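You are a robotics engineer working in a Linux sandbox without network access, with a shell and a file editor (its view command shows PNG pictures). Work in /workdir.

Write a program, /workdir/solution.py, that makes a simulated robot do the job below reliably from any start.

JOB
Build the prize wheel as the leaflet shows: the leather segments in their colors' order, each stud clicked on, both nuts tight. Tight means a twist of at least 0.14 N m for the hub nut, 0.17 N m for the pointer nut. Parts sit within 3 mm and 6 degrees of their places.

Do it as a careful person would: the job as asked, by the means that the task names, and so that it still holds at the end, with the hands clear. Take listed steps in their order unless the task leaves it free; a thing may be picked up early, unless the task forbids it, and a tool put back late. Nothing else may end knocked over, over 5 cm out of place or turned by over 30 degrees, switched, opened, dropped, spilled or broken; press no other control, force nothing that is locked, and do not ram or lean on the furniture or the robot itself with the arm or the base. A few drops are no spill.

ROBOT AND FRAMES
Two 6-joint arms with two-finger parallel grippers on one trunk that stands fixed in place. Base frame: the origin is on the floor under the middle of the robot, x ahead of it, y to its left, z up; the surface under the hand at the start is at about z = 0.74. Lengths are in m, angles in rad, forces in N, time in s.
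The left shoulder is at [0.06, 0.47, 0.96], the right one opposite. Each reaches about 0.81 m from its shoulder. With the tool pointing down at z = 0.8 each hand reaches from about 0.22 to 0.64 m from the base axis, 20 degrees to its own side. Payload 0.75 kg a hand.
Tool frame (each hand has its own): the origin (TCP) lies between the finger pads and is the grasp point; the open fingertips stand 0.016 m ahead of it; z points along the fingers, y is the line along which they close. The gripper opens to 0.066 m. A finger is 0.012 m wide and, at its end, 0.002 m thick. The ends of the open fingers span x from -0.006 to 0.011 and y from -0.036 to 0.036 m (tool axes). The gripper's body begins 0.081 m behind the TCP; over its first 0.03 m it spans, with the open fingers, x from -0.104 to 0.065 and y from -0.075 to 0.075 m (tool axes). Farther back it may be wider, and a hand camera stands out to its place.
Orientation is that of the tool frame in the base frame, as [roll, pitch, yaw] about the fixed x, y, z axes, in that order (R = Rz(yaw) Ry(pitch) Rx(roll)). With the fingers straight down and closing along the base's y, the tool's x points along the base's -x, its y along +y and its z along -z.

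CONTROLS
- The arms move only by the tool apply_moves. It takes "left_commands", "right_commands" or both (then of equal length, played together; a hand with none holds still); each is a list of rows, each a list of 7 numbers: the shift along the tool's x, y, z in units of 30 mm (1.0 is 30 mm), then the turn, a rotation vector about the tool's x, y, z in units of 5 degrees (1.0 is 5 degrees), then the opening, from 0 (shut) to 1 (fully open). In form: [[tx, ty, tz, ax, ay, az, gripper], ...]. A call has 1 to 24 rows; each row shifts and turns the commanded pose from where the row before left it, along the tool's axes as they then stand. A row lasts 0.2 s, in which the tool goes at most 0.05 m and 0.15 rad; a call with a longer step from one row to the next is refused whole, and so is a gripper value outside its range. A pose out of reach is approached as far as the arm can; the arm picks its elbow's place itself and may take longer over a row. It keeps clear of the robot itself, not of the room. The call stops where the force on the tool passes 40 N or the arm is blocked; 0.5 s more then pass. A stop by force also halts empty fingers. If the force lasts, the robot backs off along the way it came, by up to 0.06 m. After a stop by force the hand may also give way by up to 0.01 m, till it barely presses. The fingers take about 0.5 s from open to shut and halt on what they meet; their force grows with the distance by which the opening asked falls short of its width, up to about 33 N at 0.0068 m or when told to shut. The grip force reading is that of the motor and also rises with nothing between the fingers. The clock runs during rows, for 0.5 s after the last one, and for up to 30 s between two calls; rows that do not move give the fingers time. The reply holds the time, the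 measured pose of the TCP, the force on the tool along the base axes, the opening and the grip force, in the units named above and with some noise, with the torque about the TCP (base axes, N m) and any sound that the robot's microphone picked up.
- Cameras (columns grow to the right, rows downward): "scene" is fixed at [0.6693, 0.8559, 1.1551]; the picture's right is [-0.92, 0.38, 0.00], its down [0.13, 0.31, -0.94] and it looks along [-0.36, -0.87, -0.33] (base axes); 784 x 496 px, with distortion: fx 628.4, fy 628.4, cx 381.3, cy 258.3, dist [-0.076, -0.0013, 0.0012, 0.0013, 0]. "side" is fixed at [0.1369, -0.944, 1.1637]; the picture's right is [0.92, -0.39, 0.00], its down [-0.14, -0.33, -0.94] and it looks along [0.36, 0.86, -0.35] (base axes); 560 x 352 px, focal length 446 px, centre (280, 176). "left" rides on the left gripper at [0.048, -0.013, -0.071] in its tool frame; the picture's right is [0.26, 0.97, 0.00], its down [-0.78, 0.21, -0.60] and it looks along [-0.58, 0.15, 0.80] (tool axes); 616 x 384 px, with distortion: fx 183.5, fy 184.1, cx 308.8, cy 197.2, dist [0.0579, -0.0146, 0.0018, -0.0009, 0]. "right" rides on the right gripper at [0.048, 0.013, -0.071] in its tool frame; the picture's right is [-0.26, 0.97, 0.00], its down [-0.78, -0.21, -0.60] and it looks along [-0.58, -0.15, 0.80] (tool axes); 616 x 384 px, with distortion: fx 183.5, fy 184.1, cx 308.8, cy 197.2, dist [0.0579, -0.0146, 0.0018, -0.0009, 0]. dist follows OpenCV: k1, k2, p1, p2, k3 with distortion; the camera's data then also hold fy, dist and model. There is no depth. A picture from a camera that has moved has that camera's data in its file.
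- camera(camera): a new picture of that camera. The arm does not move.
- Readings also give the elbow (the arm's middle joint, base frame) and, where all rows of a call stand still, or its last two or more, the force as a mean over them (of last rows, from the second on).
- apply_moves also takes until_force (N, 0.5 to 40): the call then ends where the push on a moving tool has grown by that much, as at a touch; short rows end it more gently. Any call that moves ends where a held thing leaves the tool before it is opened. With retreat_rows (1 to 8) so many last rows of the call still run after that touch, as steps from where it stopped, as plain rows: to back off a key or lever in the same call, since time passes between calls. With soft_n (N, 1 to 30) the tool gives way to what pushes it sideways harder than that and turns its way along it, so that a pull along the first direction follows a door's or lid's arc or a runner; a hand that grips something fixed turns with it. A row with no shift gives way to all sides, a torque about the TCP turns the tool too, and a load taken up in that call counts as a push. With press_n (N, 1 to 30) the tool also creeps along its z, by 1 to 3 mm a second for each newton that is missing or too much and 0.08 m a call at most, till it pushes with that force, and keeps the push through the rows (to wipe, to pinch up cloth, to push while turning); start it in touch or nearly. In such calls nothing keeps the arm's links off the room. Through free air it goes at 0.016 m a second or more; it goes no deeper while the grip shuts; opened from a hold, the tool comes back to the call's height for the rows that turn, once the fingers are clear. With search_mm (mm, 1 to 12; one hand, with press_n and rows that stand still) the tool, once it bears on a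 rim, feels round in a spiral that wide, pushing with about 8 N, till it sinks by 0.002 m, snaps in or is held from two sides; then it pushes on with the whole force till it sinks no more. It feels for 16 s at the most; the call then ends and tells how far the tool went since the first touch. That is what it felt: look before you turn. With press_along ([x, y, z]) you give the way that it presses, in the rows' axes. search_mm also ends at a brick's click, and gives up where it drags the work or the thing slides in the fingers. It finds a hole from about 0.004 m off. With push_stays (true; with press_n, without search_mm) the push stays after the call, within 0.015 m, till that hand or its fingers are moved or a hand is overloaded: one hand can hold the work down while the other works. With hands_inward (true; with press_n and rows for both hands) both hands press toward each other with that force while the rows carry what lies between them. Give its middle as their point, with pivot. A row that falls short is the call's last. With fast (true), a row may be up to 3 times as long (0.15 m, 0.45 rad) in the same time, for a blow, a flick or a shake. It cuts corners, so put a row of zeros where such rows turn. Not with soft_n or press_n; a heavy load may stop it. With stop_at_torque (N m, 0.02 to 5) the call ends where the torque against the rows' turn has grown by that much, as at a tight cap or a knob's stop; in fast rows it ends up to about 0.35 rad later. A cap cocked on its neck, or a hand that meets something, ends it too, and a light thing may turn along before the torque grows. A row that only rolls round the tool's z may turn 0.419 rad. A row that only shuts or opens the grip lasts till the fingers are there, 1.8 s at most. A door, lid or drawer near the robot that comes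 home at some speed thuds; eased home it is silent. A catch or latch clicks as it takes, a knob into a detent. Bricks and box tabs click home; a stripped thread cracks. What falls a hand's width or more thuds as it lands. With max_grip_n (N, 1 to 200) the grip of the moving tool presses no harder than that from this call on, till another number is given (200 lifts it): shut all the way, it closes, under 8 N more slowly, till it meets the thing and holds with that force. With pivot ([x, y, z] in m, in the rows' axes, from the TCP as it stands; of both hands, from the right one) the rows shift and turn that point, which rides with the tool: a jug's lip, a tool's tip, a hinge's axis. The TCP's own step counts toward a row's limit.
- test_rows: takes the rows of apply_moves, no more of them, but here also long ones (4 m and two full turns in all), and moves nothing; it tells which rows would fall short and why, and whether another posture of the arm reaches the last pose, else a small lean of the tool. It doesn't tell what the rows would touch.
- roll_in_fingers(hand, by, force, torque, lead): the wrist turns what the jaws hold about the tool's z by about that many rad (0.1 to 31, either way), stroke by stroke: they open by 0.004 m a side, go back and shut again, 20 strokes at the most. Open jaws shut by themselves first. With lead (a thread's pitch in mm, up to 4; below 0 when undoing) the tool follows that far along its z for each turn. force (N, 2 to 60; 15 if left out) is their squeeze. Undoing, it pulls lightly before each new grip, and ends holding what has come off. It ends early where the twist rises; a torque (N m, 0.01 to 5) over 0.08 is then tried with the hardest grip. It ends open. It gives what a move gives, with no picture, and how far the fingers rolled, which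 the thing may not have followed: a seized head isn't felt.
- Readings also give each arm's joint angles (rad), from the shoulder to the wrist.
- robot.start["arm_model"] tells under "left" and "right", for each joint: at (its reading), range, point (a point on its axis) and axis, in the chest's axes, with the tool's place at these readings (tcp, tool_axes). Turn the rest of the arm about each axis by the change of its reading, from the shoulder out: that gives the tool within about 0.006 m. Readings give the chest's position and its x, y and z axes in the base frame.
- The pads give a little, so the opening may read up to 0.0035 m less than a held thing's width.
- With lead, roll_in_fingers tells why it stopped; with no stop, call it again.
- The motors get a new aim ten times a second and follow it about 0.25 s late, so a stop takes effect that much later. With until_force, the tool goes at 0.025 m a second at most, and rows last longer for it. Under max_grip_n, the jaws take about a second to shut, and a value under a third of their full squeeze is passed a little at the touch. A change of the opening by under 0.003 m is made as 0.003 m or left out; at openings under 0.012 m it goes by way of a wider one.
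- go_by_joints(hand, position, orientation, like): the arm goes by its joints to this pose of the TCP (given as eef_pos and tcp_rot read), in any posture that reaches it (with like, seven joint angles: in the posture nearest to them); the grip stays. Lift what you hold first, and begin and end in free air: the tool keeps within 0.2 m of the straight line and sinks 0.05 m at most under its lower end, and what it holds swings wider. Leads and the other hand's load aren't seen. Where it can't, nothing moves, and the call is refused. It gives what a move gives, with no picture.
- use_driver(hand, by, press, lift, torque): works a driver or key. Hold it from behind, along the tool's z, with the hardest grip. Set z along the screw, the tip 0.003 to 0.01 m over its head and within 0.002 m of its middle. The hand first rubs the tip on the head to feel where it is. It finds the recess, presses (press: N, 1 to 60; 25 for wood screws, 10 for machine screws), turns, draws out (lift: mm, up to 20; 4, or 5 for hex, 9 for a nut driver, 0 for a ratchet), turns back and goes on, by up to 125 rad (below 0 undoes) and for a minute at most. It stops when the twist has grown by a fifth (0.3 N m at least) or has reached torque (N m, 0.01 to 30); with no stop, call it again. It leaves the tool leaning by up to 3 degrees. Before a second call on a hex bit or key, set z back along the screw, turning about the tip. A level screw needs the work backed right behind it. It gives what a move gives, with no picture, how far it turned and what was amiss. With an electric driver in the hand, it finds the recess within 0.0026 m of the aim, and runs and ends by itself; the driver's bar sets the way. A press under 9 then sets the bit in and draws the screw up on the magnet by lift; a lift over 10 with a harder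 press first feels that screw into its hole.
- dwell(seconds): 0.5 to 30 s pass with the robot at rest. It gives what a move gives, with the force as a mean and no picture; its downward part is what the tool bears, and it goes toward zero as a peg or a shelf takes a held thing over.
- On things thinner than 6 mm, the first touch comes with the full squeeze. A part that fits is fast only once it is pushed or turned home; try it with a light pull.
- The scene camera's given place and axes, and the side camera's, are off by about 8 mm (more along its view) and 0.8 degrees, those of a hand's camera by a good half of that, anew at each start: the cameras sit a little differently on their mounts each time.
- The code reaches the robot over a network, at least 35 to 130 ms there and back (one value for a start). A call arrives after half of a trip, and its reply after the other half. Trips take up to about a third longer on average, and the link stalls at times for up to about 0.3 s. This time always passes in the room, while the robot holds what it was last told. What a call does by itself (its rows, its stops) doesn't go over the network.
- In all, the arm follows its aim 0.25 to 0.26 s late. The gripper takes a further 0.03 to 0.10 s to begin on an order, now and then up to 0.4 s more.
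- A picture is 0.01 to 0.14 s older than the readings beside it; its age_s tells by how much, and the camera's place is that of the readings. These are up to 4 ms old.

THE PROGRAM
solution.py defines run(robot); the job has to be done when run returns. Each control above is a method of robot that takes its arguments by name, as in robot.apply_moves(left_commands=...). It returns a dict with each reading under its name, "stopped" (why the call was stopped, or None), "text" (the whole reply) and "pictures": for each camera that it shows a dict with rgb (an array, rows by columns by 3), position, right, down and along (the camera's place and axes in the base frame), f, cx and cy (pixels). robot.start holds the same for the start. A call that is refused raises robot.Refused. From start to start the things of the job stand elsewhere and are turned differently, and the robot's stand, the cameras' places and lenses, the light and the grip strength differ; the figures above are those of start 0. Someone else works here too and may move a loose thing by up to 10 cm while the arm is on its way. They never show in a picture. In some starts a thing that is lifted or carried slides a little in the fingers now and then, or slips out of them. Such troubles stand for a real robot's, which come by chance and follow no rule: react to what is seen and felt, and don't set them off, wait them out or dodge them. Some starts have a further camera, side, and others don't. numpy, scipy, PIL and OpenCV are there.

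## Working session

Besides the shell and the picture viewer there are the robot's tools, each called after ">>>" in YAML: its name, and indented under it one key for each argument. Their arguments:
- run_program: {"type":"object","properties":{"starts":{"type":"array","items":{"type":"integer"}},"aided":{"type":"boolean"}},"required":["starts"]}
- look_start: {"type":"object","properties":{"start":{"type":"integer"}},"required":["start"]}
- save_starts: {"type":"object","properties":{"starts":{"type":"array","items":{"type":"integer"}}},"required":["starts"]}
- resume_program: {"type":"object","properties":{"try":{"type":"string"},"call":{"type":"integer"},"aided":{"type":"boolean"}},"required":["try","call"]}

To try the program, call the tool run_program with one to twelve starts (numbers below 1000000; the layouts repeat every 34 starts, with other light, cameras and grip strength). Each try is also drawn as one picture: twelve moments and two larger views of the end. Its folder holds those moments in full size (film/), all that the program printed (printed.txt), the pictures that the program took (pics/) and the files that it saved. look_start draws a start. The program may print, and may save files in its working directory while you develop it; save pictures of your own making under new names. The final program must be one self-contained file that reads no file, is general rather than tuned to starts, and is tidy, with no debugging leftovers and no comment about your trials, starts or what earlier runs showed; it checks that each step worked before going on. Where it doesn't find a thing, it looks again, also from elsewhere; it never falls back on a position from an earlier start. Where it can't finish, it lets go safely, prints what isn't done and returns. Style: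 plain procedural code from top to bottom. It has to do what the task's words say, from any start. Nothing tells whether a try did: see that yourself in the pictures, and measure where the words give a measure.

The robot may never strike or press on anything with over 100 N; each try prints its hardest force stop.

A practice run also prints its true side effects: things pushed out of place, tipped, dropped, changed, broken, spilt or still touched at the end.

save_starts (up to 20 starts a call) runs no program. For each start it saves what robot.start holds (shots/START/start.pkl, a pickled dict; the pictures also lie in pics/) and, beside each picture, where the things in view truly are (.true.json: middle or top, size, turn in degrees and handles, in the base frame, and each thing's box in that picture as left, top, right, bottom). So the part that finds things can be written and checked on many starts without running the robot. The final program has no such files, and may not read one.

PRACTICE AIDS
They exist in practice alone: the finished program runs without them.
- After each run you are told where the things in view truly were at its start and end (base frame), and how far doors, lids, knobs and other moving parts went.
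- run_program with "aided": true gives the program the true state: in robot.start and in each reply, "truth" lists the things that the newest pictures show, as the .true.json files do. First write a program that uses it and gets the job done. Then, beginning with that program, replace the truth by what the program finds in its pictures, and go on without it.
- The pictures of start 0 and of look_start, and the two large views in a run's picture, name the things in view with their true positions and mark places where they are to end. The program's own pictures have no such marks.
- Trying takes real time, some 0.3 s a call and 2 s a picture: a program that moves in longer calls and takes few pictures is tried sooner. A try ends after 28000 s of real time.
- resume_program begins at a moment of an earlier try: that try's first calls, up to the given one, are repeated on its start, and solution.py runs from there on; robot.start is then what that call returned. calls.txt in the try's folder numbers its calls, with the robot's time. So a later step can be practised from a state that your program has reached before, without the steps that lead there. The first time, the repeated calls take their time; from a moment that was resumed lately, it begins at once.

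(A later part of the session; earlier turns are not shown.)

```bash
cd /workdir && ls && wc -l src/*.py && cat src/g_plan.py
```

```text
an1.py
ba.py
ba1.pkl
ba_35.pkl
ba_45.pkl
ba_51.pkl
ba_52.pkl
ba_54.pkl
ba_55.pkl
ba_57.pkl
ba_64.pkl
bench.pkl
benchres.pkl
build.sh
camutil.py
colours.pkl
colours.py
colours2.py
colours3.py
dev.py
dr.pkl
e1.py
edit.py
exp.py
exp1.py
exp_029.py
exp_stud.py
fing.py
fingviews.pkl
fit2.py
fitfinger.py
fitfinger2.py
full.py
geo.py
hooks.py
lib0.py
lint.py
mos.py
pics
reg.py
reg2.py
runs
shots
showtruth.py
solution.py
src
src_v1
src_v2
src_v3
src_v4
src_v5
start0
t1.py
t10.py
t11.py
t12.py
t13.py
t14.py
t15.py
t16.py
t17.py
t18.py
t19.py
t2.py
t20.py
t21.py
t22.py
t23.py
t24.py
t25.py
t26.py
t27.py
t28.py
t29.py
t3.py
t30.py
t31.py
t32.py
t33.py
t34.py
t35.py
t36.py
t37.py
t38.py
t39.py
t4.py
t40.py
t41.py
t42.py
t43.py
t44.py
t45.py
t46.py
t47.py
t48.py
t49.py
t5.py
t50.py
t51.out
t51.py
t52.py
t53.py
t54.py
t55.py
t56.py
t57.py
t58.py
t59.py
t6.py
t60.py
t61.py
t62.py
t63.py
t64.py
t65.py
t66.py
t67.py
t68.py
t69.py
t7.py
t70.py
t71.py
t72.py
t73.py
t74.py
t75.py
t8.py
t9.py
thr.py
v
   211 src/a_geometry.py
   158 src/b_arms.py
   177 src/c_edges.py
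   236 src/d_search.py
    87 src/d_tiny.py
   138 src/e_survey.py
   257 src/f_motion.py
   295 src/g_plan.py
   343 src/h_handling.py
   391 src/i_job.py
   143 src/j_run.py
  2436 total


# ---------------------------------------------------------------- choosing grips and places

# Where the pads take each kind of part (mm), and the tool's yaws that fit it (degrees; None for any).
GRIPS = {'plinth': ((0, 0, 36), None), 'bush': ((0, 0, 8), None), 'disc': ((0, 0, 22), None),
         'segment': ((-3.3, 0, 7), (90, 270)), 'stud': ((0, 0, 6.5), None), 'cover': ((0, 0, 8), None),
         'hub nut': ((0, 0, 12), None), 'post': ((0, 0, 36), (0, 90, 180, 270)), 'arrow': ((10, 0, 6.2), (0, 180)),
         'pointer nut': ((0, 0, 10.5), None)}
FINGERTIP = BLADE[:2] * [MM, 0, MM]
EASY_SPAN = 0.55
PRESS_OPENING = 4 * MM
TRUNK = np.array([0.185, np.inf, 0.89])


def skin(shape, spacing):
    """Points along all edges of a shape."""
    return np.vstack([np.linspace(*ends, int(norm(ends[1] - ends[0]) / spacing) + 2) for ends in shape.ends])


BARE_FINGER, BARE_BODY = solid([BLADE, KNUCKLE, FINGER_ROOT]), solid([BODY])
FINGER_SKIN, BODY_SKIN = skin(BARE_FINGER, 4 * MM), skin(BARE_BODY, 10 * MM)
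MAT_CORE = solid([prism(mirrored([(163, 418), (-163, 418)]), 0, 8)])


def distance_to(shape, frame, points):
    """How near points come to a shape, up to 2 cm."""
    points, nearest = carry(inverse(frame), points), 0.02
    for hull in shape.hulls:
        near = points[norm(points - hull.middle) < hull.radius + 0.02]
        if len(near):
            nearest = min(nearest, (near @ hull.planes[:, :3].T + hull.planes[:, 3]).max(1).min())
    return nearest


def room(tool, opening, skip=None):
    """The least distance of the gripper from things. Table and mat, which may be touched, count as smaller."""
    pieces = [(BARE_FINGER, frame, FINGER_SKIN) for frame in finger_frames(tool, opening)]
    pieces.append((BARE_BODY, tool, BODY_SKIN))
    points = np.vstack([carry(frame, spots) for _, frame, spots in pieces])
    nearest = points[:, 2].min() - TABLE + 4 * MM
    for thing in world.things.values():
        frame = place(thing)
        if thing.kind == 'mat':
            distance = distance_to(MAT_CORE, frame, points)
            nearest = min(nearest, max(distance, 1.5 * MM + distance / 4))
        elif thing is not skip and norm(middle(thing) - tool[:3, 3]) < thing.shape.radius + 0.2:
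            corners = carry(frame, thing.shape.points)
            nearest = min(nearest, distance_to(thing.shape, frame, points),
                          *(distance_to(shape, piece, corners) for shape, piece, _ in pieces))
    return nearest


def crowding(tool, opening, skip=None, turn=0.0):
    """How cramped the gripper is, with the wheel turned by an angle; infinite if it touches."""
    disc = world.things['disc']
    present, disc.local = disc.local, turned(disc.local, turn)
    free = room(tool, opening, skip)
    disc.local = present
    return np.inf if free < 1 * MM else np.interp(free / MM, (1, 2, 5), (3.5, 1.2, 0))


def strain(hand, tool):
    """How awkward a pose is for the arm; infinite if it or the way up from it is out of reach."""
    joints = joints_at(hand, tool)
    if (joints < JOINT_RANGE[0]).any() or (joints > JOINT_RANGE[1] - 0.1).any() or joints[5] < JOINT_RANGE[0, 5] + 0.1:
        return np.inf
    if not reachable(hand, raised(tool, 0.03), 0.1) or (carry(tool, GRIPPER_CORNERS) < TRUNK).all(1).any():
        return np.inf
    return 0.1 * joints[5] ** 2 + 0.5 * joints[3] ** 2 + 3 * max(0, 0.95 - joints[2])


def option(frame, cost=0.0, turn=0.0):
    """A pose to choose, with its cost and the turn of the wheel that it needs."""
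    return Record(frame=frame, cost=cost, turn=turn)


def cheapest(hand, options, opening, skip, limit):
    """The tool pose with the lowest cost under a limit, counting strain and crowding."""
    best = None
    rated = [option(choice.frame, choice.cost + strain(hand, choice.frame), choice.turn)
             for choice in options if choice.cost < limit]
    for choice in sorted(rated, key=lambda choice: choice.cost):
        if choice.cost >= limit:
            break
        choice.cost += crowding(choice.frame, opening, skip, choice.turn)
        if choice.cost < limit:
            best, limit = choice, choice.cost
    return best


def pads_at(point, axes, floor, aside=0.0):
    """The tool with its pads at or beside a point, or as much higher as keeps its tips off a floor."""
    point = point + aside * axes[:, 0]
    tips = (FINGERTIP - PAD) @ axes[2] + point[2]
    return pose(point - axes @ PAD + max(0, floor + 2 * MM - tips.min()) * Z, axes)


def tips_on(point, axes):
    """The tool with its fingertips resting on a point."""
    return pose(point - axes @ FINGERTIP.mean(0) + np.ptp(FINGERTIP @ axes[2]) / 2 * Z, axes)


def approach_opening(thing):
    return min(thing.shape.width + 14 * MM, FULL_OPENING)


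def release_opening(thing):
    return thing.shape.width + 8 * MM


def leeway(thing):
    """How far off its middle a part may be gripped, to keep clear of what is next to it."""
    return (0, -2 * MM, 2 * MM) if thing.kind == 'stud' else (0,)


def plan_move(thing, places, most_tilt=45, keep_turn=False):
    """The best hand and grip with which an upright thing gets to one of some places, or None."""
    along_mat = heading((inverse(place(thing)) @ place(world.things['mat']))[:3, 0]) / DEG
    point, yaws = np.array(GRIPS[thing.kind][0]) * MM, GRIPS[thing.kind][1] or along_mat + np.arange(0, 360, 18)
    groups = [[yaw] for yaw in yaws] if keep_turn or thing.shape.symmetry == 1 else [yaws]
    tilts = sorted(range(-most_tilt, most_tilt + 1, 5), key=abs)
    best, limit = None, np.inf
    for tilt, hand, group, aside in itertools.product(tilts, world.hands.values(), groups, leeway(thing)):
        grips = [pads_at(point, tool_axes(yaw * DEG, tilt * DEG), 0, aside) for yaw in group]
        starts = [option(place(thing) @ grip, max(tilt / 15, -tilt / 20) + 0.5 * bool(aside)) for grip in grips]
        start = cheapest(hand, starts, approach_opening(thing), None, limit)
        if start:
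            ends = [option(end.frame @ grip, start.cost + end.cost, end.turn) for end in places for grip in grips]
            end = cheapest(hand, ends, release_opening(thing), thing, limit)
            if end:
                grip, limit = inverse(place(thing)) @ start.frame, end.cost
                best = Record(hand=hand, grip=grip, target=end.frame @ inverse(grip), turn=end.turn, cost=end.cost,
                              tilt=tilt)
    return best


def clearance(skip):
    """A function that tells how far points on the table are from things."""
    free = np.ones((400, 250), np.uint8)
    for thing in world.things.values():
        if thing.kind != 'mat' and thing not in skip:
            cells = (carry(place(thing), thing.shape.points)[:, :2] + [0, 0.8]) / CELL
            cv2.fillConvexPoly(free, cv2.convexHull(cells.round().astype(np.int32)), 0)
    distances = cv2.distanceTransform(free, cv2.DIST_L2, 5) * CELL

    def at(points):
        cells = np.clip((points[..., :2] + [0, 0.8]) / CELL, 0, [249, 399]).round().astype(int)
        return distances[cells[..., 1], cells[..., 0]]
    return at


def free_places(thing, receiver, giver):
    """Places on the mat where one hand can leave a thing upright for another."""
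    radius = norm((thing.shape.points - thing.shape.middle)[:, :2]).max()
    points = np.array([(x, y, MAT) for x in np.arange(0.28, 0.62, 0.01) for y in np.arange(-0.5, 0.5, 0.01)])
    free = clearance([thing])(points) - radius
    costs = ((0.04 - free).clip(0) / 0.02 + (span(receiver, points) - EASY_SPAN).clip(0) / 0.01
             + (span(giver, points) - EASY_SPAN).clip(0) / 0.05 + norm(points - place(thing)[:3, 3]) / 0.5
             + ~on_mat(points, radius + 0.025) * 0.5)
    costs[(free < 8 * MM) | ~on_mat(points, min(radius + 0.01, 0.04))] = np.inf
    places = []
    while len(places) < 5 and costs.min() < np.inf:
        places.append((points[costs.argmin()], costs.min()))
        costs[norm(points - places[-1][0]) < 0.035] = np.inf
    yaws = np.arange(0, 360, 30) * DEG if thing.shape.symmetry in (1, 4) else [0.0]
    return [option(rested(thing.shape, spin(yaw * Z), point), cost) for point, cost in places for yaw in yaws]


def plan_righting(thing):
    """A grip and a place with which a tumbled part gets upright, or else onto its side in the open; or None."""
    frame = place(thing)
    point = carry(frame, np.array(GRIPS[thing.kind][0]) * MM)
    hand, floor = nearest_hand(point), carry(frame, thing.shape.points)[:, 2].min()
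    lines = [frame[:3, :3] @ spin(yaw * DEG * Z) @ Y for yaw in GRIPS[thing.kind][1] or range(0, 360, 10)]
    flattest = min(abs(across[2]) for across in lines)
    yaws = {round(heading(across) / DEG - 90) for across in lines if abs(across[2]) < flattest + 0.03}
    if thing.kind == 'stud' and abs(frame[2, 2]) < 0.3:
        yaws |= {round(heading(frame[:3, 2]) / DEG + side) for side in (-90, 90)}
    spots = {tuple(end.frame[:2, 3]): end for end in free_places(thing, hand, hand)}.values()
    choices = []
    for yaw, aside, first, last in itertools.product(yaws, leeway(thing), range(-45, 46, 5), range(-45, 46, 5)):
        tool = pads_at(point, tool_axes(yaw * DEG, first * DEG), floor, aside)
        left = np.arccos(np.clip(tool_axes(0, last * DEG)[2] @ tool[:3, :3].T @ frame[:3, 2], -1, 1)) / DEG
        if left < 27 or 65 < left < 110:
            cost = max(0, left - 12) / 6 if left < 27 else 9 + max(0, left - 88) / 5
            choices.append((cost + (first ** 2 + last ** 2) / 1500 + 0.5 * bool(aside), (yaw, aside, first), last, tool))
    best, limit, starts = None, np.inf, {}
    for cost, key, last, tool in sorted(choices, key=lambda choice: choice[0]):
        if key not in starts:
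            starts[key] = cheapest(hand, [option(tool)], approach_opening(thing), None, limit - cost)
        if starts[key]:
            grip = inverse(frame) @ tool
            ends = [option(set_on_floor(thing, grip, pose(end.frame[:3, 3], tool_axes(way * DEG, last * DEG))),
                           cost + starts[key].cost + end.cost)
                    for end in spots for way in range(0, 360, 30) if cost + end.cost < limit]
            for end in ends:
                top = (end.frame @ inverse(grip))[:3, 2]
                end.cost += (top[2] < 0.5) * (1 + np.cos(heading(top) - outward(hand, end.frame[:3, 3])))
            end = cheapest(hand, ends, release_opening(thing), thing, limit)
            if end:
                best, limit = Record(hand=hand, grip=grip, target=end.frame @ inverse(grip), cost=end.cost), end.cost
    return best


def set_on_floor(thing, grip, tool):
    """The tool raised or lowered until its tips or the thing in its grip meet the floor."""
    points = np.vstack([carry(tool @ inverse(grip), thing.shape.points), carry(tool, FINGERTIP)])
    return raised(tool, floor_height(tool[:3, 3]) - points[:, 2].min())


def plan_dial(turn):
    """The hand and the poses with which shut fingertips turn the wheel by an angle, or None."""
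    disc, best, limit = world.things['disc'], None, np.inf
    shares = np.linspace(0, 1, 2 * int(abs(turn) / 0.25) + 3)
    segments = [thing.local[:3, 3] for thing in world.things.values()
                if thing.kind == 'segment' and thing.parent is disc]
    for tilt, hand, sector, side in itertools.product(range(0, 40, 8), world.hands.values(), range(6), (17, -17)):
        point = spin((60 * sector + side) * DEG * Z) @ [0.078, 0, 7.8 * MM]
        point[2] += 14 * MM * any(norm(point - segment) < 0.035 for segment in segments)
        points = [carry(turned(place(disc), share * turn), point) for share in shares]
        way = outward(hand, points[len(points) // 2])
        tools = [tips_on(point, tool_axes(way, tilt * DEG)) for point in points]
        cost = tilt / 15 + max(strain(hand, tool) for tool in tools) + hand.name.startswith('l') * 0.1
        for share, tool in zip(shares, tools):
            if cost < limit:
                cost += crowding(raised(tool, 6 * MM), 0, None, share * turn) / len(tools)
        if cost < limit:
            best, limit = Record(hand=hand, tools=tools, opening=0), cost
    return best


def plan_press(stud):
    """The hand, its pose and the turn of the wheel with which the fingertips bear on a stud, or None."""
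    disc, best = world.things['disc'], None
    for hand in world.hands.values():
        options = []
        for turn, tilt, twist in itertools.product(np.arange(-150, 181, 30) * DEG, range(0, 21, 4), (0, -90, 90)):
            top = carry(turned(place(disc), turn) @ stud.local, stud.shape.height * Z)
            axes = tool_axes(outward(hand, top) + twist * DEG, tilt * DEG, outward(hand, top))
            options.append(option(tips_on(top, axes), tilt / 10 + (3 + abs(turn)) * bool(turn), turn))
        choice = cheapest(hand, options, PRESS_OPENING, stud, best.cost if best else np.inf)
        if choice:
            best, choice.hand = choice, hand
    return best


def plan_slide(thing):
    """The hand and the poses with which two fingertips slide a flat part to where it is easier to grip, or None."""
    frame, free = place(thing), clearance([thing])
    top = carry(frame, np.array([*GRIPS[thing.kind][0][:2], 0]) * MM + thing.shape.height * Z)
    hand, outline = nearest_hand(top), skin(thing.shape, 0.01)
    way, least = outward(hand, top), min(free(carry(frame, outline)).min(), 6 * MM)
    grips = [pads_at(np.array(GRIPS[thing.kind][0]) * MM, tool_axes(yaw * DEG, tilt * DEG), 0)
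             for yaw in GRIPS[thing.kind][1] or [0, 60, 120] for tilt in (-30, -15, 0, 15, 30)]

    def trouble(frame):
        wrists = np.array([carry(frame @ grip, -LINKS[2] * Z) for grip in grips])
        return max(span(hand, wrists).min(), 0.5) - 2 * min(free(carry(frame, outline)).min(), 0.015)

    choices = []
    for length, bearing, turn in itertools.product((0, 0.02, 0.04, 0.07), range(0, 360, 30), (-35, -20, 0, 20, 35)):
        moves = [pose(top + share * length * spin(bearing * DEG * Z)[:, 0], spin(share * turn * DEG * Z)) @ pose(-top)
                 for share in np.linspace(0, 1, 6)]
        swept = np.array([carry(move @ frame, outline) for move in moves])
        climbs = (on_mat(swept) & (swept[..., 2] < MAT - 3 * MM)).sum(1)
        if free(swept).min() >= least and climbs.max() <= climbs[0] + 2 and in_work_area(swept[-1]).all():
            if on_mat(carry(moves[-1], top), 0.01) or not on_mat(top):
                choices.append((trouble(moves[-1] @ frame) + 0.05 * length, turn, moves))
    for cost, turn, moves in sorted(choices, key=lambda choice: choice[0])[:40]:
        for tilt in range(0, 50, 5):
            tools = [move @ tips_on(top, tool_axes(way - turn * DEG / 2, tilt * DEG)) for move in moves]
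            if cost < trouble(frame) and all(strain(hand, tool) + crowding(tool, 0.014, thing) < 4 for tool in tools):
                return Record(hand=hand, tools=tools, opening=0.014)
    return None


def plan_drag(handle, rate):
    """A move of the plinth by a handle on its spindle. rate tells the cost of places for spindle and pointer pin."""
    plinth = world.things['plinth']
    frame = place(plinth)
    free = clearance([thing for thing in world.things.values() if thing.mounted or thing is plinth])
    outline = carry(frame, skin(solid([plinth.shape.hulls[0].points / MM]), 0.01))
    corners = carry(frame, plinth.shape.hulls[0].points)
    shifts = np.array([(x, y, 0) for x in np.arange(-0.2, 0.1, 0.01) for y in np.arange(-0.3, 0.3, 0.01)] + [0 * Z])
    costs = rate(frame[:3, 3] + shifts, carry(frame, POINTER_PIN * X) + shifts) + norm(shifts) / 0.3
    for shift in shifts[np.argsort(costs)[:np.count_nonzero(costs < costs[-1] - 0.3)]]:
        if (on_mat(corners + shift, -0.01) >= on_mat(corners, -0.01)).all() and all(
                free(outline + share * shift).min() >= min(free(outline).min() - CELL, 0.01 + 0.1 * norm(share * shift))
                for share in np.linspace(0.1, 1, 10)):
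            plan = plan_move(handle, [option(pose(shift) @ place(handle))], 35, keep_turn=True)
            if plan:
                plan.shift = shift
                return plan
    return None
```

```bash
cd /workdir && cat src/h_handling.py
```

```text
# ---------------------------------------------------------------- keeping track of the parts

def unsettle(thing, amount):
    """Allows for a thing having moved by some millimetres in the ways that are open to it."""
    if thing.parent in world.hands.values():
        loosen(thing, amount * np.array([MM, 0.1 * MM, MM, 0.003, 0.03, 0.003]), place(thing.parent) @ pose(PAD))
    elif thing.mounted:
        loosen(thing, amount * MM / PIN_CIRCLE * np.r_[0, 0, 0, 0, 0, thing.kind == 'disc'])
        unsettle(thing.parent, amount / 2)
    else:
        loosen(thing, amount * np.array([MM, MM, 0.05 * MM, 0.001, 0.001, 0.3 * MM / thing.shape.radius]),
               pose(middle(thing)))


def check_for_slip(view, thing):
    """Takes a held thing to have slid in the fingers if it then fits the view clearly better."""
    covariance, score = world.covariance.copy(), thing.score
    unsettle(thing, 3)
    if not track(view, thing, score + 0.13):
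        world.covariance, thing.score = covariance, score
    else:
        log('SLID', score, thing.score)


def look(hand, *things):
    """Takes a picture and fits things in it. Each thing's `seen` tells whether the picture bore it out."""
    view, things = snap(hand), list(dict.fromkeys(things))
    for thing in things:
        thing.seen = track(view, thing)
        if thing.seen is False and thing.kind != 'mat':
            unsettle(thing, 5)
            thing.seen = track(view, thing)
        elif thing.seen and thing is hand.held and thing.score < 0.8:
            check_for_slip(view, thing)
    log('look', *('%s%s%.0f' % (t.name[:4].strip() + t.name[5:6] * (t.kind == 'stud'), {True: '+', False: '-', None: '?'}[t.seen], t.score * 100) for t in things))
    signs = [thing.seen for thing in wheel() if thing in things]
    if False in signs and True not in signs:
        world.things['plinth'].sure = False
        raise Trouble('the wheel is not where it was')
    return view


def check_colours(view):
    """Corrects the wheel's angle by whole sectors where the colours of its segments say so."""
    disc, to_camera = world.things.get('disc'), inverse(place(view.hand.camera))
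    free, votes = open_pixels(view, blockers(view, world.things.values()), 5), np.zeros(6)
    for sectors, segment in itertools.product(range(6), mounted('segment')):
        frame = to_camera @ turned(place(disc), sectors * 60 * DEG) @ segment.local
        pixels = project(view, carry(frame, level(circle(13), 14)[None] * MM)).astype(np.float32)
        colours, shown = (cv2.remap(image, pixels, None, cv2.INTER_NEAREST) for image in (colour_map(view), free))
        votes[sectors] += np.mean(shown * (colours == list(COLOURS).index(segment.name)))
    log('colours', votes.round(1))
    if votes.max() > 2 * votes[0] + 0.5:
        disc.local = turned(disc.local, votes.argmax() * 60 * DEG)


def vantage(hand, point, distance, twist=0.0):
    """A free pose of the tool that points at a spot from about that far."""
    way = outward(hand, point)
    choices = itertools.product((0, 0.02, 0.04, 0.07, 0.1, 0.15, 0.2), range(0, 50, 8))
    for extra, tilt in sorted(choices, key=lambda choice: choice[0] + choice[1] * MM):
        tool = pose(point, tool_axes(way + twist, tilt * DEG, way)) @ pose([0.02, 0, -distance - extra])
        if strain(hand, tool) < np.inf and room(tool, FULL_OPENING) > 0.012:
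            return tool
    raise Trouble('there is no place to look from')


def views_of(point, distance, twists, *things):
    """Pictures of a point from several sides, in which the mat and some things are fitted."""
    hand = nearest_hand(point)
    hand.grip, views = 1.0, []
    for twist in twists:
        travel(hand, vantage(hand, point, distance, twist * DEG))
        views.append(look(hand, world.things['mat'], *things))
    return views


def examine(name, point):
    """Looks closely at whether and how a part lies at a point."""
    kind, floor = PARTS[name][0], floor_height(point)
    point, landmarks = np.r_[point[:2], floor + 8 * MM], wheel() if floor > MAT else []
    if kind in CIRCLES:
        return match_part(name, views_of(point, 0.035, (-110, 0, 110), *landmarks), point)
    return find_part(name, views_of(point, 0.035 + SHAPES[kind].radius, (-60, 60), *landmarks), max(floor, MAT), True, point)


def spots_in(name, views, on_wheel=False):
    """Where views suggest that a part lies, beside the wheel or on it."""
    if PARTS[name][0] in CIRCLES:
        spots = round_spots(views, PARTS[name][0], [world.things.get(name)] + wheel() * on_wheel)
        return [point for point in spots if (floor_height(point) > MAT) == on_wheel][:2]
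    floor = floor_height(carry(place(world.things['plinth']), 0.06 * X)) if on_wheel else MAT
    return [middle(world.things[name])] if find_part(name, views, floor, True) else []


def likely_places(name):
    """Yields places at which a part may lie, looking ever wider for it."""
    if name in world.things:
        last_seen = middle(world.things[name])
        yield last_seen
        yield from spots_in(name, views_of(np.r_[last_seen[:2], floor_height(last_seen)], 0.13, (-110, 0, 110)))
    if name != 'plinth':
        hub = carry(place(world.things['plinth']), [0.02, 0, 0.04])
        yield from spots_in(name, views_of(hub, 0.1, (-110, 0, 110), *wheel()), True)
    for twist in (-80, 0):
        views = survey(twist)
        yield from spots_in(name, views)
        for other in [thing for thing in world.things.values() if thing.name in PARTS and thing not in wheel()]:
            if other.kind not in CIRCLES and not other.mounted:
                find_part(other.name, views, MAT, True)
        yield from spots_in(name, views)


def locate(name):
    """Makes sure of where and how a loose part lies."""
    if not (name in world.things and world.things[name].sure):
        if not any(examine(name, point) for point in likely_places(name)):
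            raise Trouble(f'the {name} is not to be found')
        log('located', name, middle(world.things[name]), 'lean %.0f' % (lean(place(world.things[name])) / DEG), truth_near(world.things[name]))
    world.things[name].sure = True
    return world.things[name]


def locate_wheel():
    """Finds the plinth again, with all that is on it, near where it stood."""
    plinth, choices = world.things['plinth'], []
    before, doubt = plinth.local, np.r_[0.015, 0.015, 0.3 * MM, 0.003, 0.003, 0.25]
    view = views_of(carry(before, 0.04 * Z), 0.14, [0])[0]
    for x, y, yaw in itertools.product(np.arange(-0.1, 0.11, 0.025), np.arange(-0.1, 0.11, 0.025), (-0.35, 0, 0.35)):
        plinth.local = nudge(before, np.array([x, y, 0, 0, 0, yaw]))
        frame = inverse(place(view.hand.camera)) @ plinth.local
        fit = fit_shape(view, plinth.shape, frame, frame, np.diag(np.square(doubt + 0.002)), blockers(view, [plinth]),
                        (12, 12, 9, 6, 4, 2))
        if fit and fit.count > 150:
            choices.append((fit.score, gap(before, place(view.hand.camera) @ fit.frame) * [1, 1, 0, 0, 0, 1]))
    score, step = max(choices, key=lambda choice: choice[0], default=(0, None))
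    plinth.local = nudge(before, step) if score > 0.55 else before
    log('wheel found', score, step is not None and mmdeg(step))
    forget(plinth, doubt * [0.3, 0.3, 1, 1, 1, 0.2])
    for disc in mounted('disc'):
        unsettle(disc, 12)
    check_colours(look(view.hand, *wheel()))
    for thing in wheel():
        thing.sure = True


def lose(thing):
    """Notes that a part lies loose somewhere below where it was."""
    hang(thing, None)
    thing.local = rested(thing.shape, thing.local[:3, :3], middle(thing))
    thing.mounted = thing.sure = thing.fast = False


# ---------------------------------------------------------------- picking and placing

def over(hand, tool, height):
    """A pose above another, drawn back along the fingers as far as the arm's reach demands."""
    ways = [raised(backed(tool, share * height), (1 - share) * height) for share in np.linspace(0, 1, 5)]
    return next((way for way in ways if reachable(hand, way, 0.1)), ways[-1])


def same_turn(frame, like):
    """A round part's pose, turned about its axis to resemble another."""
    between = inverse(frame) @ like
    return turned(frame, np.arctan2(between[1, 0] - between[0, 1], between[0, 0] + between[1, 1]))


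def grips(hand, thing):
    """Whether the shut fingers stand as far apart as a thing is wide."""
    return abs(hand.opening + 1.2 * MM - thing.shape.width) < 3.5 * MM


def grasp(thing, plan):
    """Shuts the fingers on a thing."""
    hand, first = plan.hand, place(thing)
    hand.grip = approach_opening(thing) / FULL_OPENING

    def goal():
        return (place(thing) if thing.shape.symmetry else same_turn(place(thing), first)) @ plan.grip

    travel(hand, over(hand, goal(), 0.06))
    look(hand, thing, world.things['mat'])
    if thing.seen is False:
        thing.sure = False
        raise Trouble(f'the {thing.name} is not where it was')
    poise(hand, over(hand, goal(), 0.02), goal(), 3 * MM)
    look(hand, thing)
    if thing.seen is False or room(goal(), approach_opening(thing)) < -1 * MM or not reachable(hand, goal(), 0.1):
        thing.sure = thing.seen
        raise Trouble(f'the {thing.name} cannot be gripped as planned')
    above = over(hand, goal(), 0.02)
    poise(hand, above, goal(), 0.7 * MM)
    creep(hand, (goal() - above)[:3, 3] + (above - place(hand))[2, 3] * Z)
    log('grasp', thing.name, mmdeg(gap(goal(), place(hand))))
    set_grip(hand, 0)
    if not grips(hand, thing):
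        log('opening', hand.opening)
        thing.sure = False
        raise Trouble(f'the fingers missed the {thing.name}')


def centre_in_fingers(hand, thing):
    """Lets the filter learn that a gripped thing lies midway between the pads."""
    point = np.array(GRIPS[thing.kind][0]) * MM
    row = (adjoint(pose(-carry(thing.local, point)) @ thing.local) @ relative_sway(thing, hand))[1:2]
    correct(row / (0.4 * MM), -carry(thing.local, point)[1:2] / (0.4 * MM))


def take(thing, plan):
    """Grips a thing and lifts it."""
    hand = plan.hand
    grasp(thing, plan)
    hang(thing, hand)
    hand.held, thing.mounted = thing, False
    loosen(thing, np.r_[0.8 * MM, 3 * MM, 0.5 * MM, 0.02, 0.02, 0.04], place(hand) @ pose(PAD))
    centre_in_fingers(hand, thing)
    glide(hand, over(hand, place(hand), 0.03))
    look(hand, thing)
    log('held', hand.opening, mmdeg(gap(inverse(plan.grip), thing.local)))
    check_hold(hand)


def check_hold(hand):
    if not grips(hand, hand.held):
        raise Trouble(f'the {hand.held.name} has slipped')


def open_and_back_off(hand, thing):
    relax(hand)
    set_grip(hand, release_opening(thing))
    glide(hand, over(hand, place(hand), 0.04))


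def put_down(hand, target):
    """Leaves the held thing on the mat."""
    thing = hand.held

    def goal():
        frame = target if lean(target) > 5 * DEG or thing.shape.symmetry else same_turn(target, place(thing))
        return set_on_floor(thing, inverse(thing.local), frame @ inverse(thing.local))

    travel(hand, over(hand, set_on_floor(thing, inverse(thing.local), target @ inverse(thing.local)), 0.025))
    unsettle(thing, 1)
    look(hand, thing, world.things['mat'])
    check_hold(hand)
    glide(hand, raised(goal(), 3 * MM))
    glide(hand, goal(), force=-1.5 * Z)
    log('put down', mmdeg(gap(goal(), place(hand))))
    hang(thing, None)
    hand.held = None
    open_and_back_off(hand, thing)
    if lean(place(thing)) < 50 * DEG:
        upright = rested(thing.shape, same_turn(np.eye(4), place(thing))[:3, :3], middle(thing))
        put_thing(thing.name, thing.kind, upright, np.diag(np.square([2 * MM, 2 * MM, 0.3 * MM, 0.003, 0.003, 0.05])))
        look(hand, thing)
    thing.sure = lean(target) < 5 * DEG and thing.seen


def stroke(thing, plan, push):
    """Moves a thing by pressing the fingertips on its top."""
    hand, before = plan.hand, place(thing)
    hand.grip = plan.opening / FULL_OPENING
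    travel(hand, over(hand, plan.tools[0], 0.035))
    look(hand, thing)
    if thing.seen is False and not thing.mounted:
        thing.sure = False
        raise Trouble(f'the {thing.name} is not where it was')
    tools = [place(thing) @ inverse(before) @ tool for tool in plan.tools]
    glide(hand, raised(tools[0], 5 * MM))
    glide(hand, tools[0], force=-push * Z)
    start = place(hand)
    follow(hand, [joints_at(hand, tool) for tool in tools[1:] + tools[-1:]], force=-push * Z)
    log('stroke', mmdeg(gap(tools[0], start)), mmdeg(gap(tools[-1], place(hand))))
    end = place(hand)
    relax(hand)
    glide(hand, over(hand, place(hand), 0.04))
    return start, end


def wheel_turn():
    return heading(world.things['disc'].local[:3, 0])


def turn_wheel(goal, tolerance):
    """Dials the wheel to an angle on the plinth."""
    disc = world.things['disc']
    for _ in range(8):
        rest = wrap(goal - wheel_turn())
        log('wheel', rest / DEG)
        if abs(rest) < tolerance:
            return
        step = rest / np.ceil(abs(rest) / (75 * DEG))
        plan = plan_dial(step) or plan_dial(step / 2)
        if plan is None:
            raise Trouble('the wheel is out of reach')
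        tips = [carry(inverse(place(disc)) @ tool, FINGERTIP.mean(0)) for tool in stroke(disc, plan, 3.5)]
        disc.local = turned(disc.local, wrap(heading(tips[1]) - heading(tips[0])))
        unsettle(disc, 3 + 5 * abs(step))
        before = wheel_turn()
        check_colours(look(plan.hand, *wheel()))
        log('dial error', wrap(wheel_turn() - before) / DEG, truth_line(['disc']))
    raise Trouble('the wheel does not turn as it should')


def slide(thing):
    plan = plan_slide(thing) if thing.kind in ('segment', 'arrow') else None
    if plan is None:
        thing.sure = False
        raise Trouble(f'the {thing.name} is out of reach')
    start, end = stroke(thing, plan, 5)
    thing.local = end @ inverse(start) @ thing.local
    thing.sure = False


def drag_plinth(handle, rate):
    """Slides the plinth over the mat for as long as that improves its place."""
    plinth = world.things['plinth']
    for _ in range(3):
        plan = plan_drag(handle, rate)
        if plan is None:
            return
        hand = plan.hand
        log('DRAG', hand.name, plan.tilt, plan.shift)
        grasp(handle, plan)
        start, lag = place(hand), 0
        goal = pose(plan.shift) @ start
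        for _ in range(4):
            path = np.array(line(hand, place(hand), goal, 0.008)) + lag
            follow(hand, [*path, path[-1]], force=2.5 * plan.shift / norm(plan.shift) - 2 * Z)
            log('dragged', (place(hand) - start)[:3, 3], force(hand))
            lag += joints_at(hand, goal) - hand.joints
            if norm((goal - place(hand))[:2, 3]) < 6 * MM:
                break
        relax(hand)
        plinth.local = pose((carry(place(hand), PAD) - carry(start, PAD)) * [1, 1, 0]) @ plinth.local
        loosen(plinth, [3 * MM, 3 * MM, 0, 0, 0, 0.03 + 0.6 * norm(plan.shift)])
        unsettle(world.things['disc'], 5)
        open_and_back_off(hand, handle)
        travel(hand, vantage(hand, place(plinth)[:3, 3] + 0.06 * Z, 0.11, 0.0))
        check_colours(look(hand, world.things['mat'], *wheel()))
        log('plinth', place(plinth)[:3, 3], heading(place(plinth)[:3, 0]) / DEG, truth_line(['plinth', 'disc']))
```

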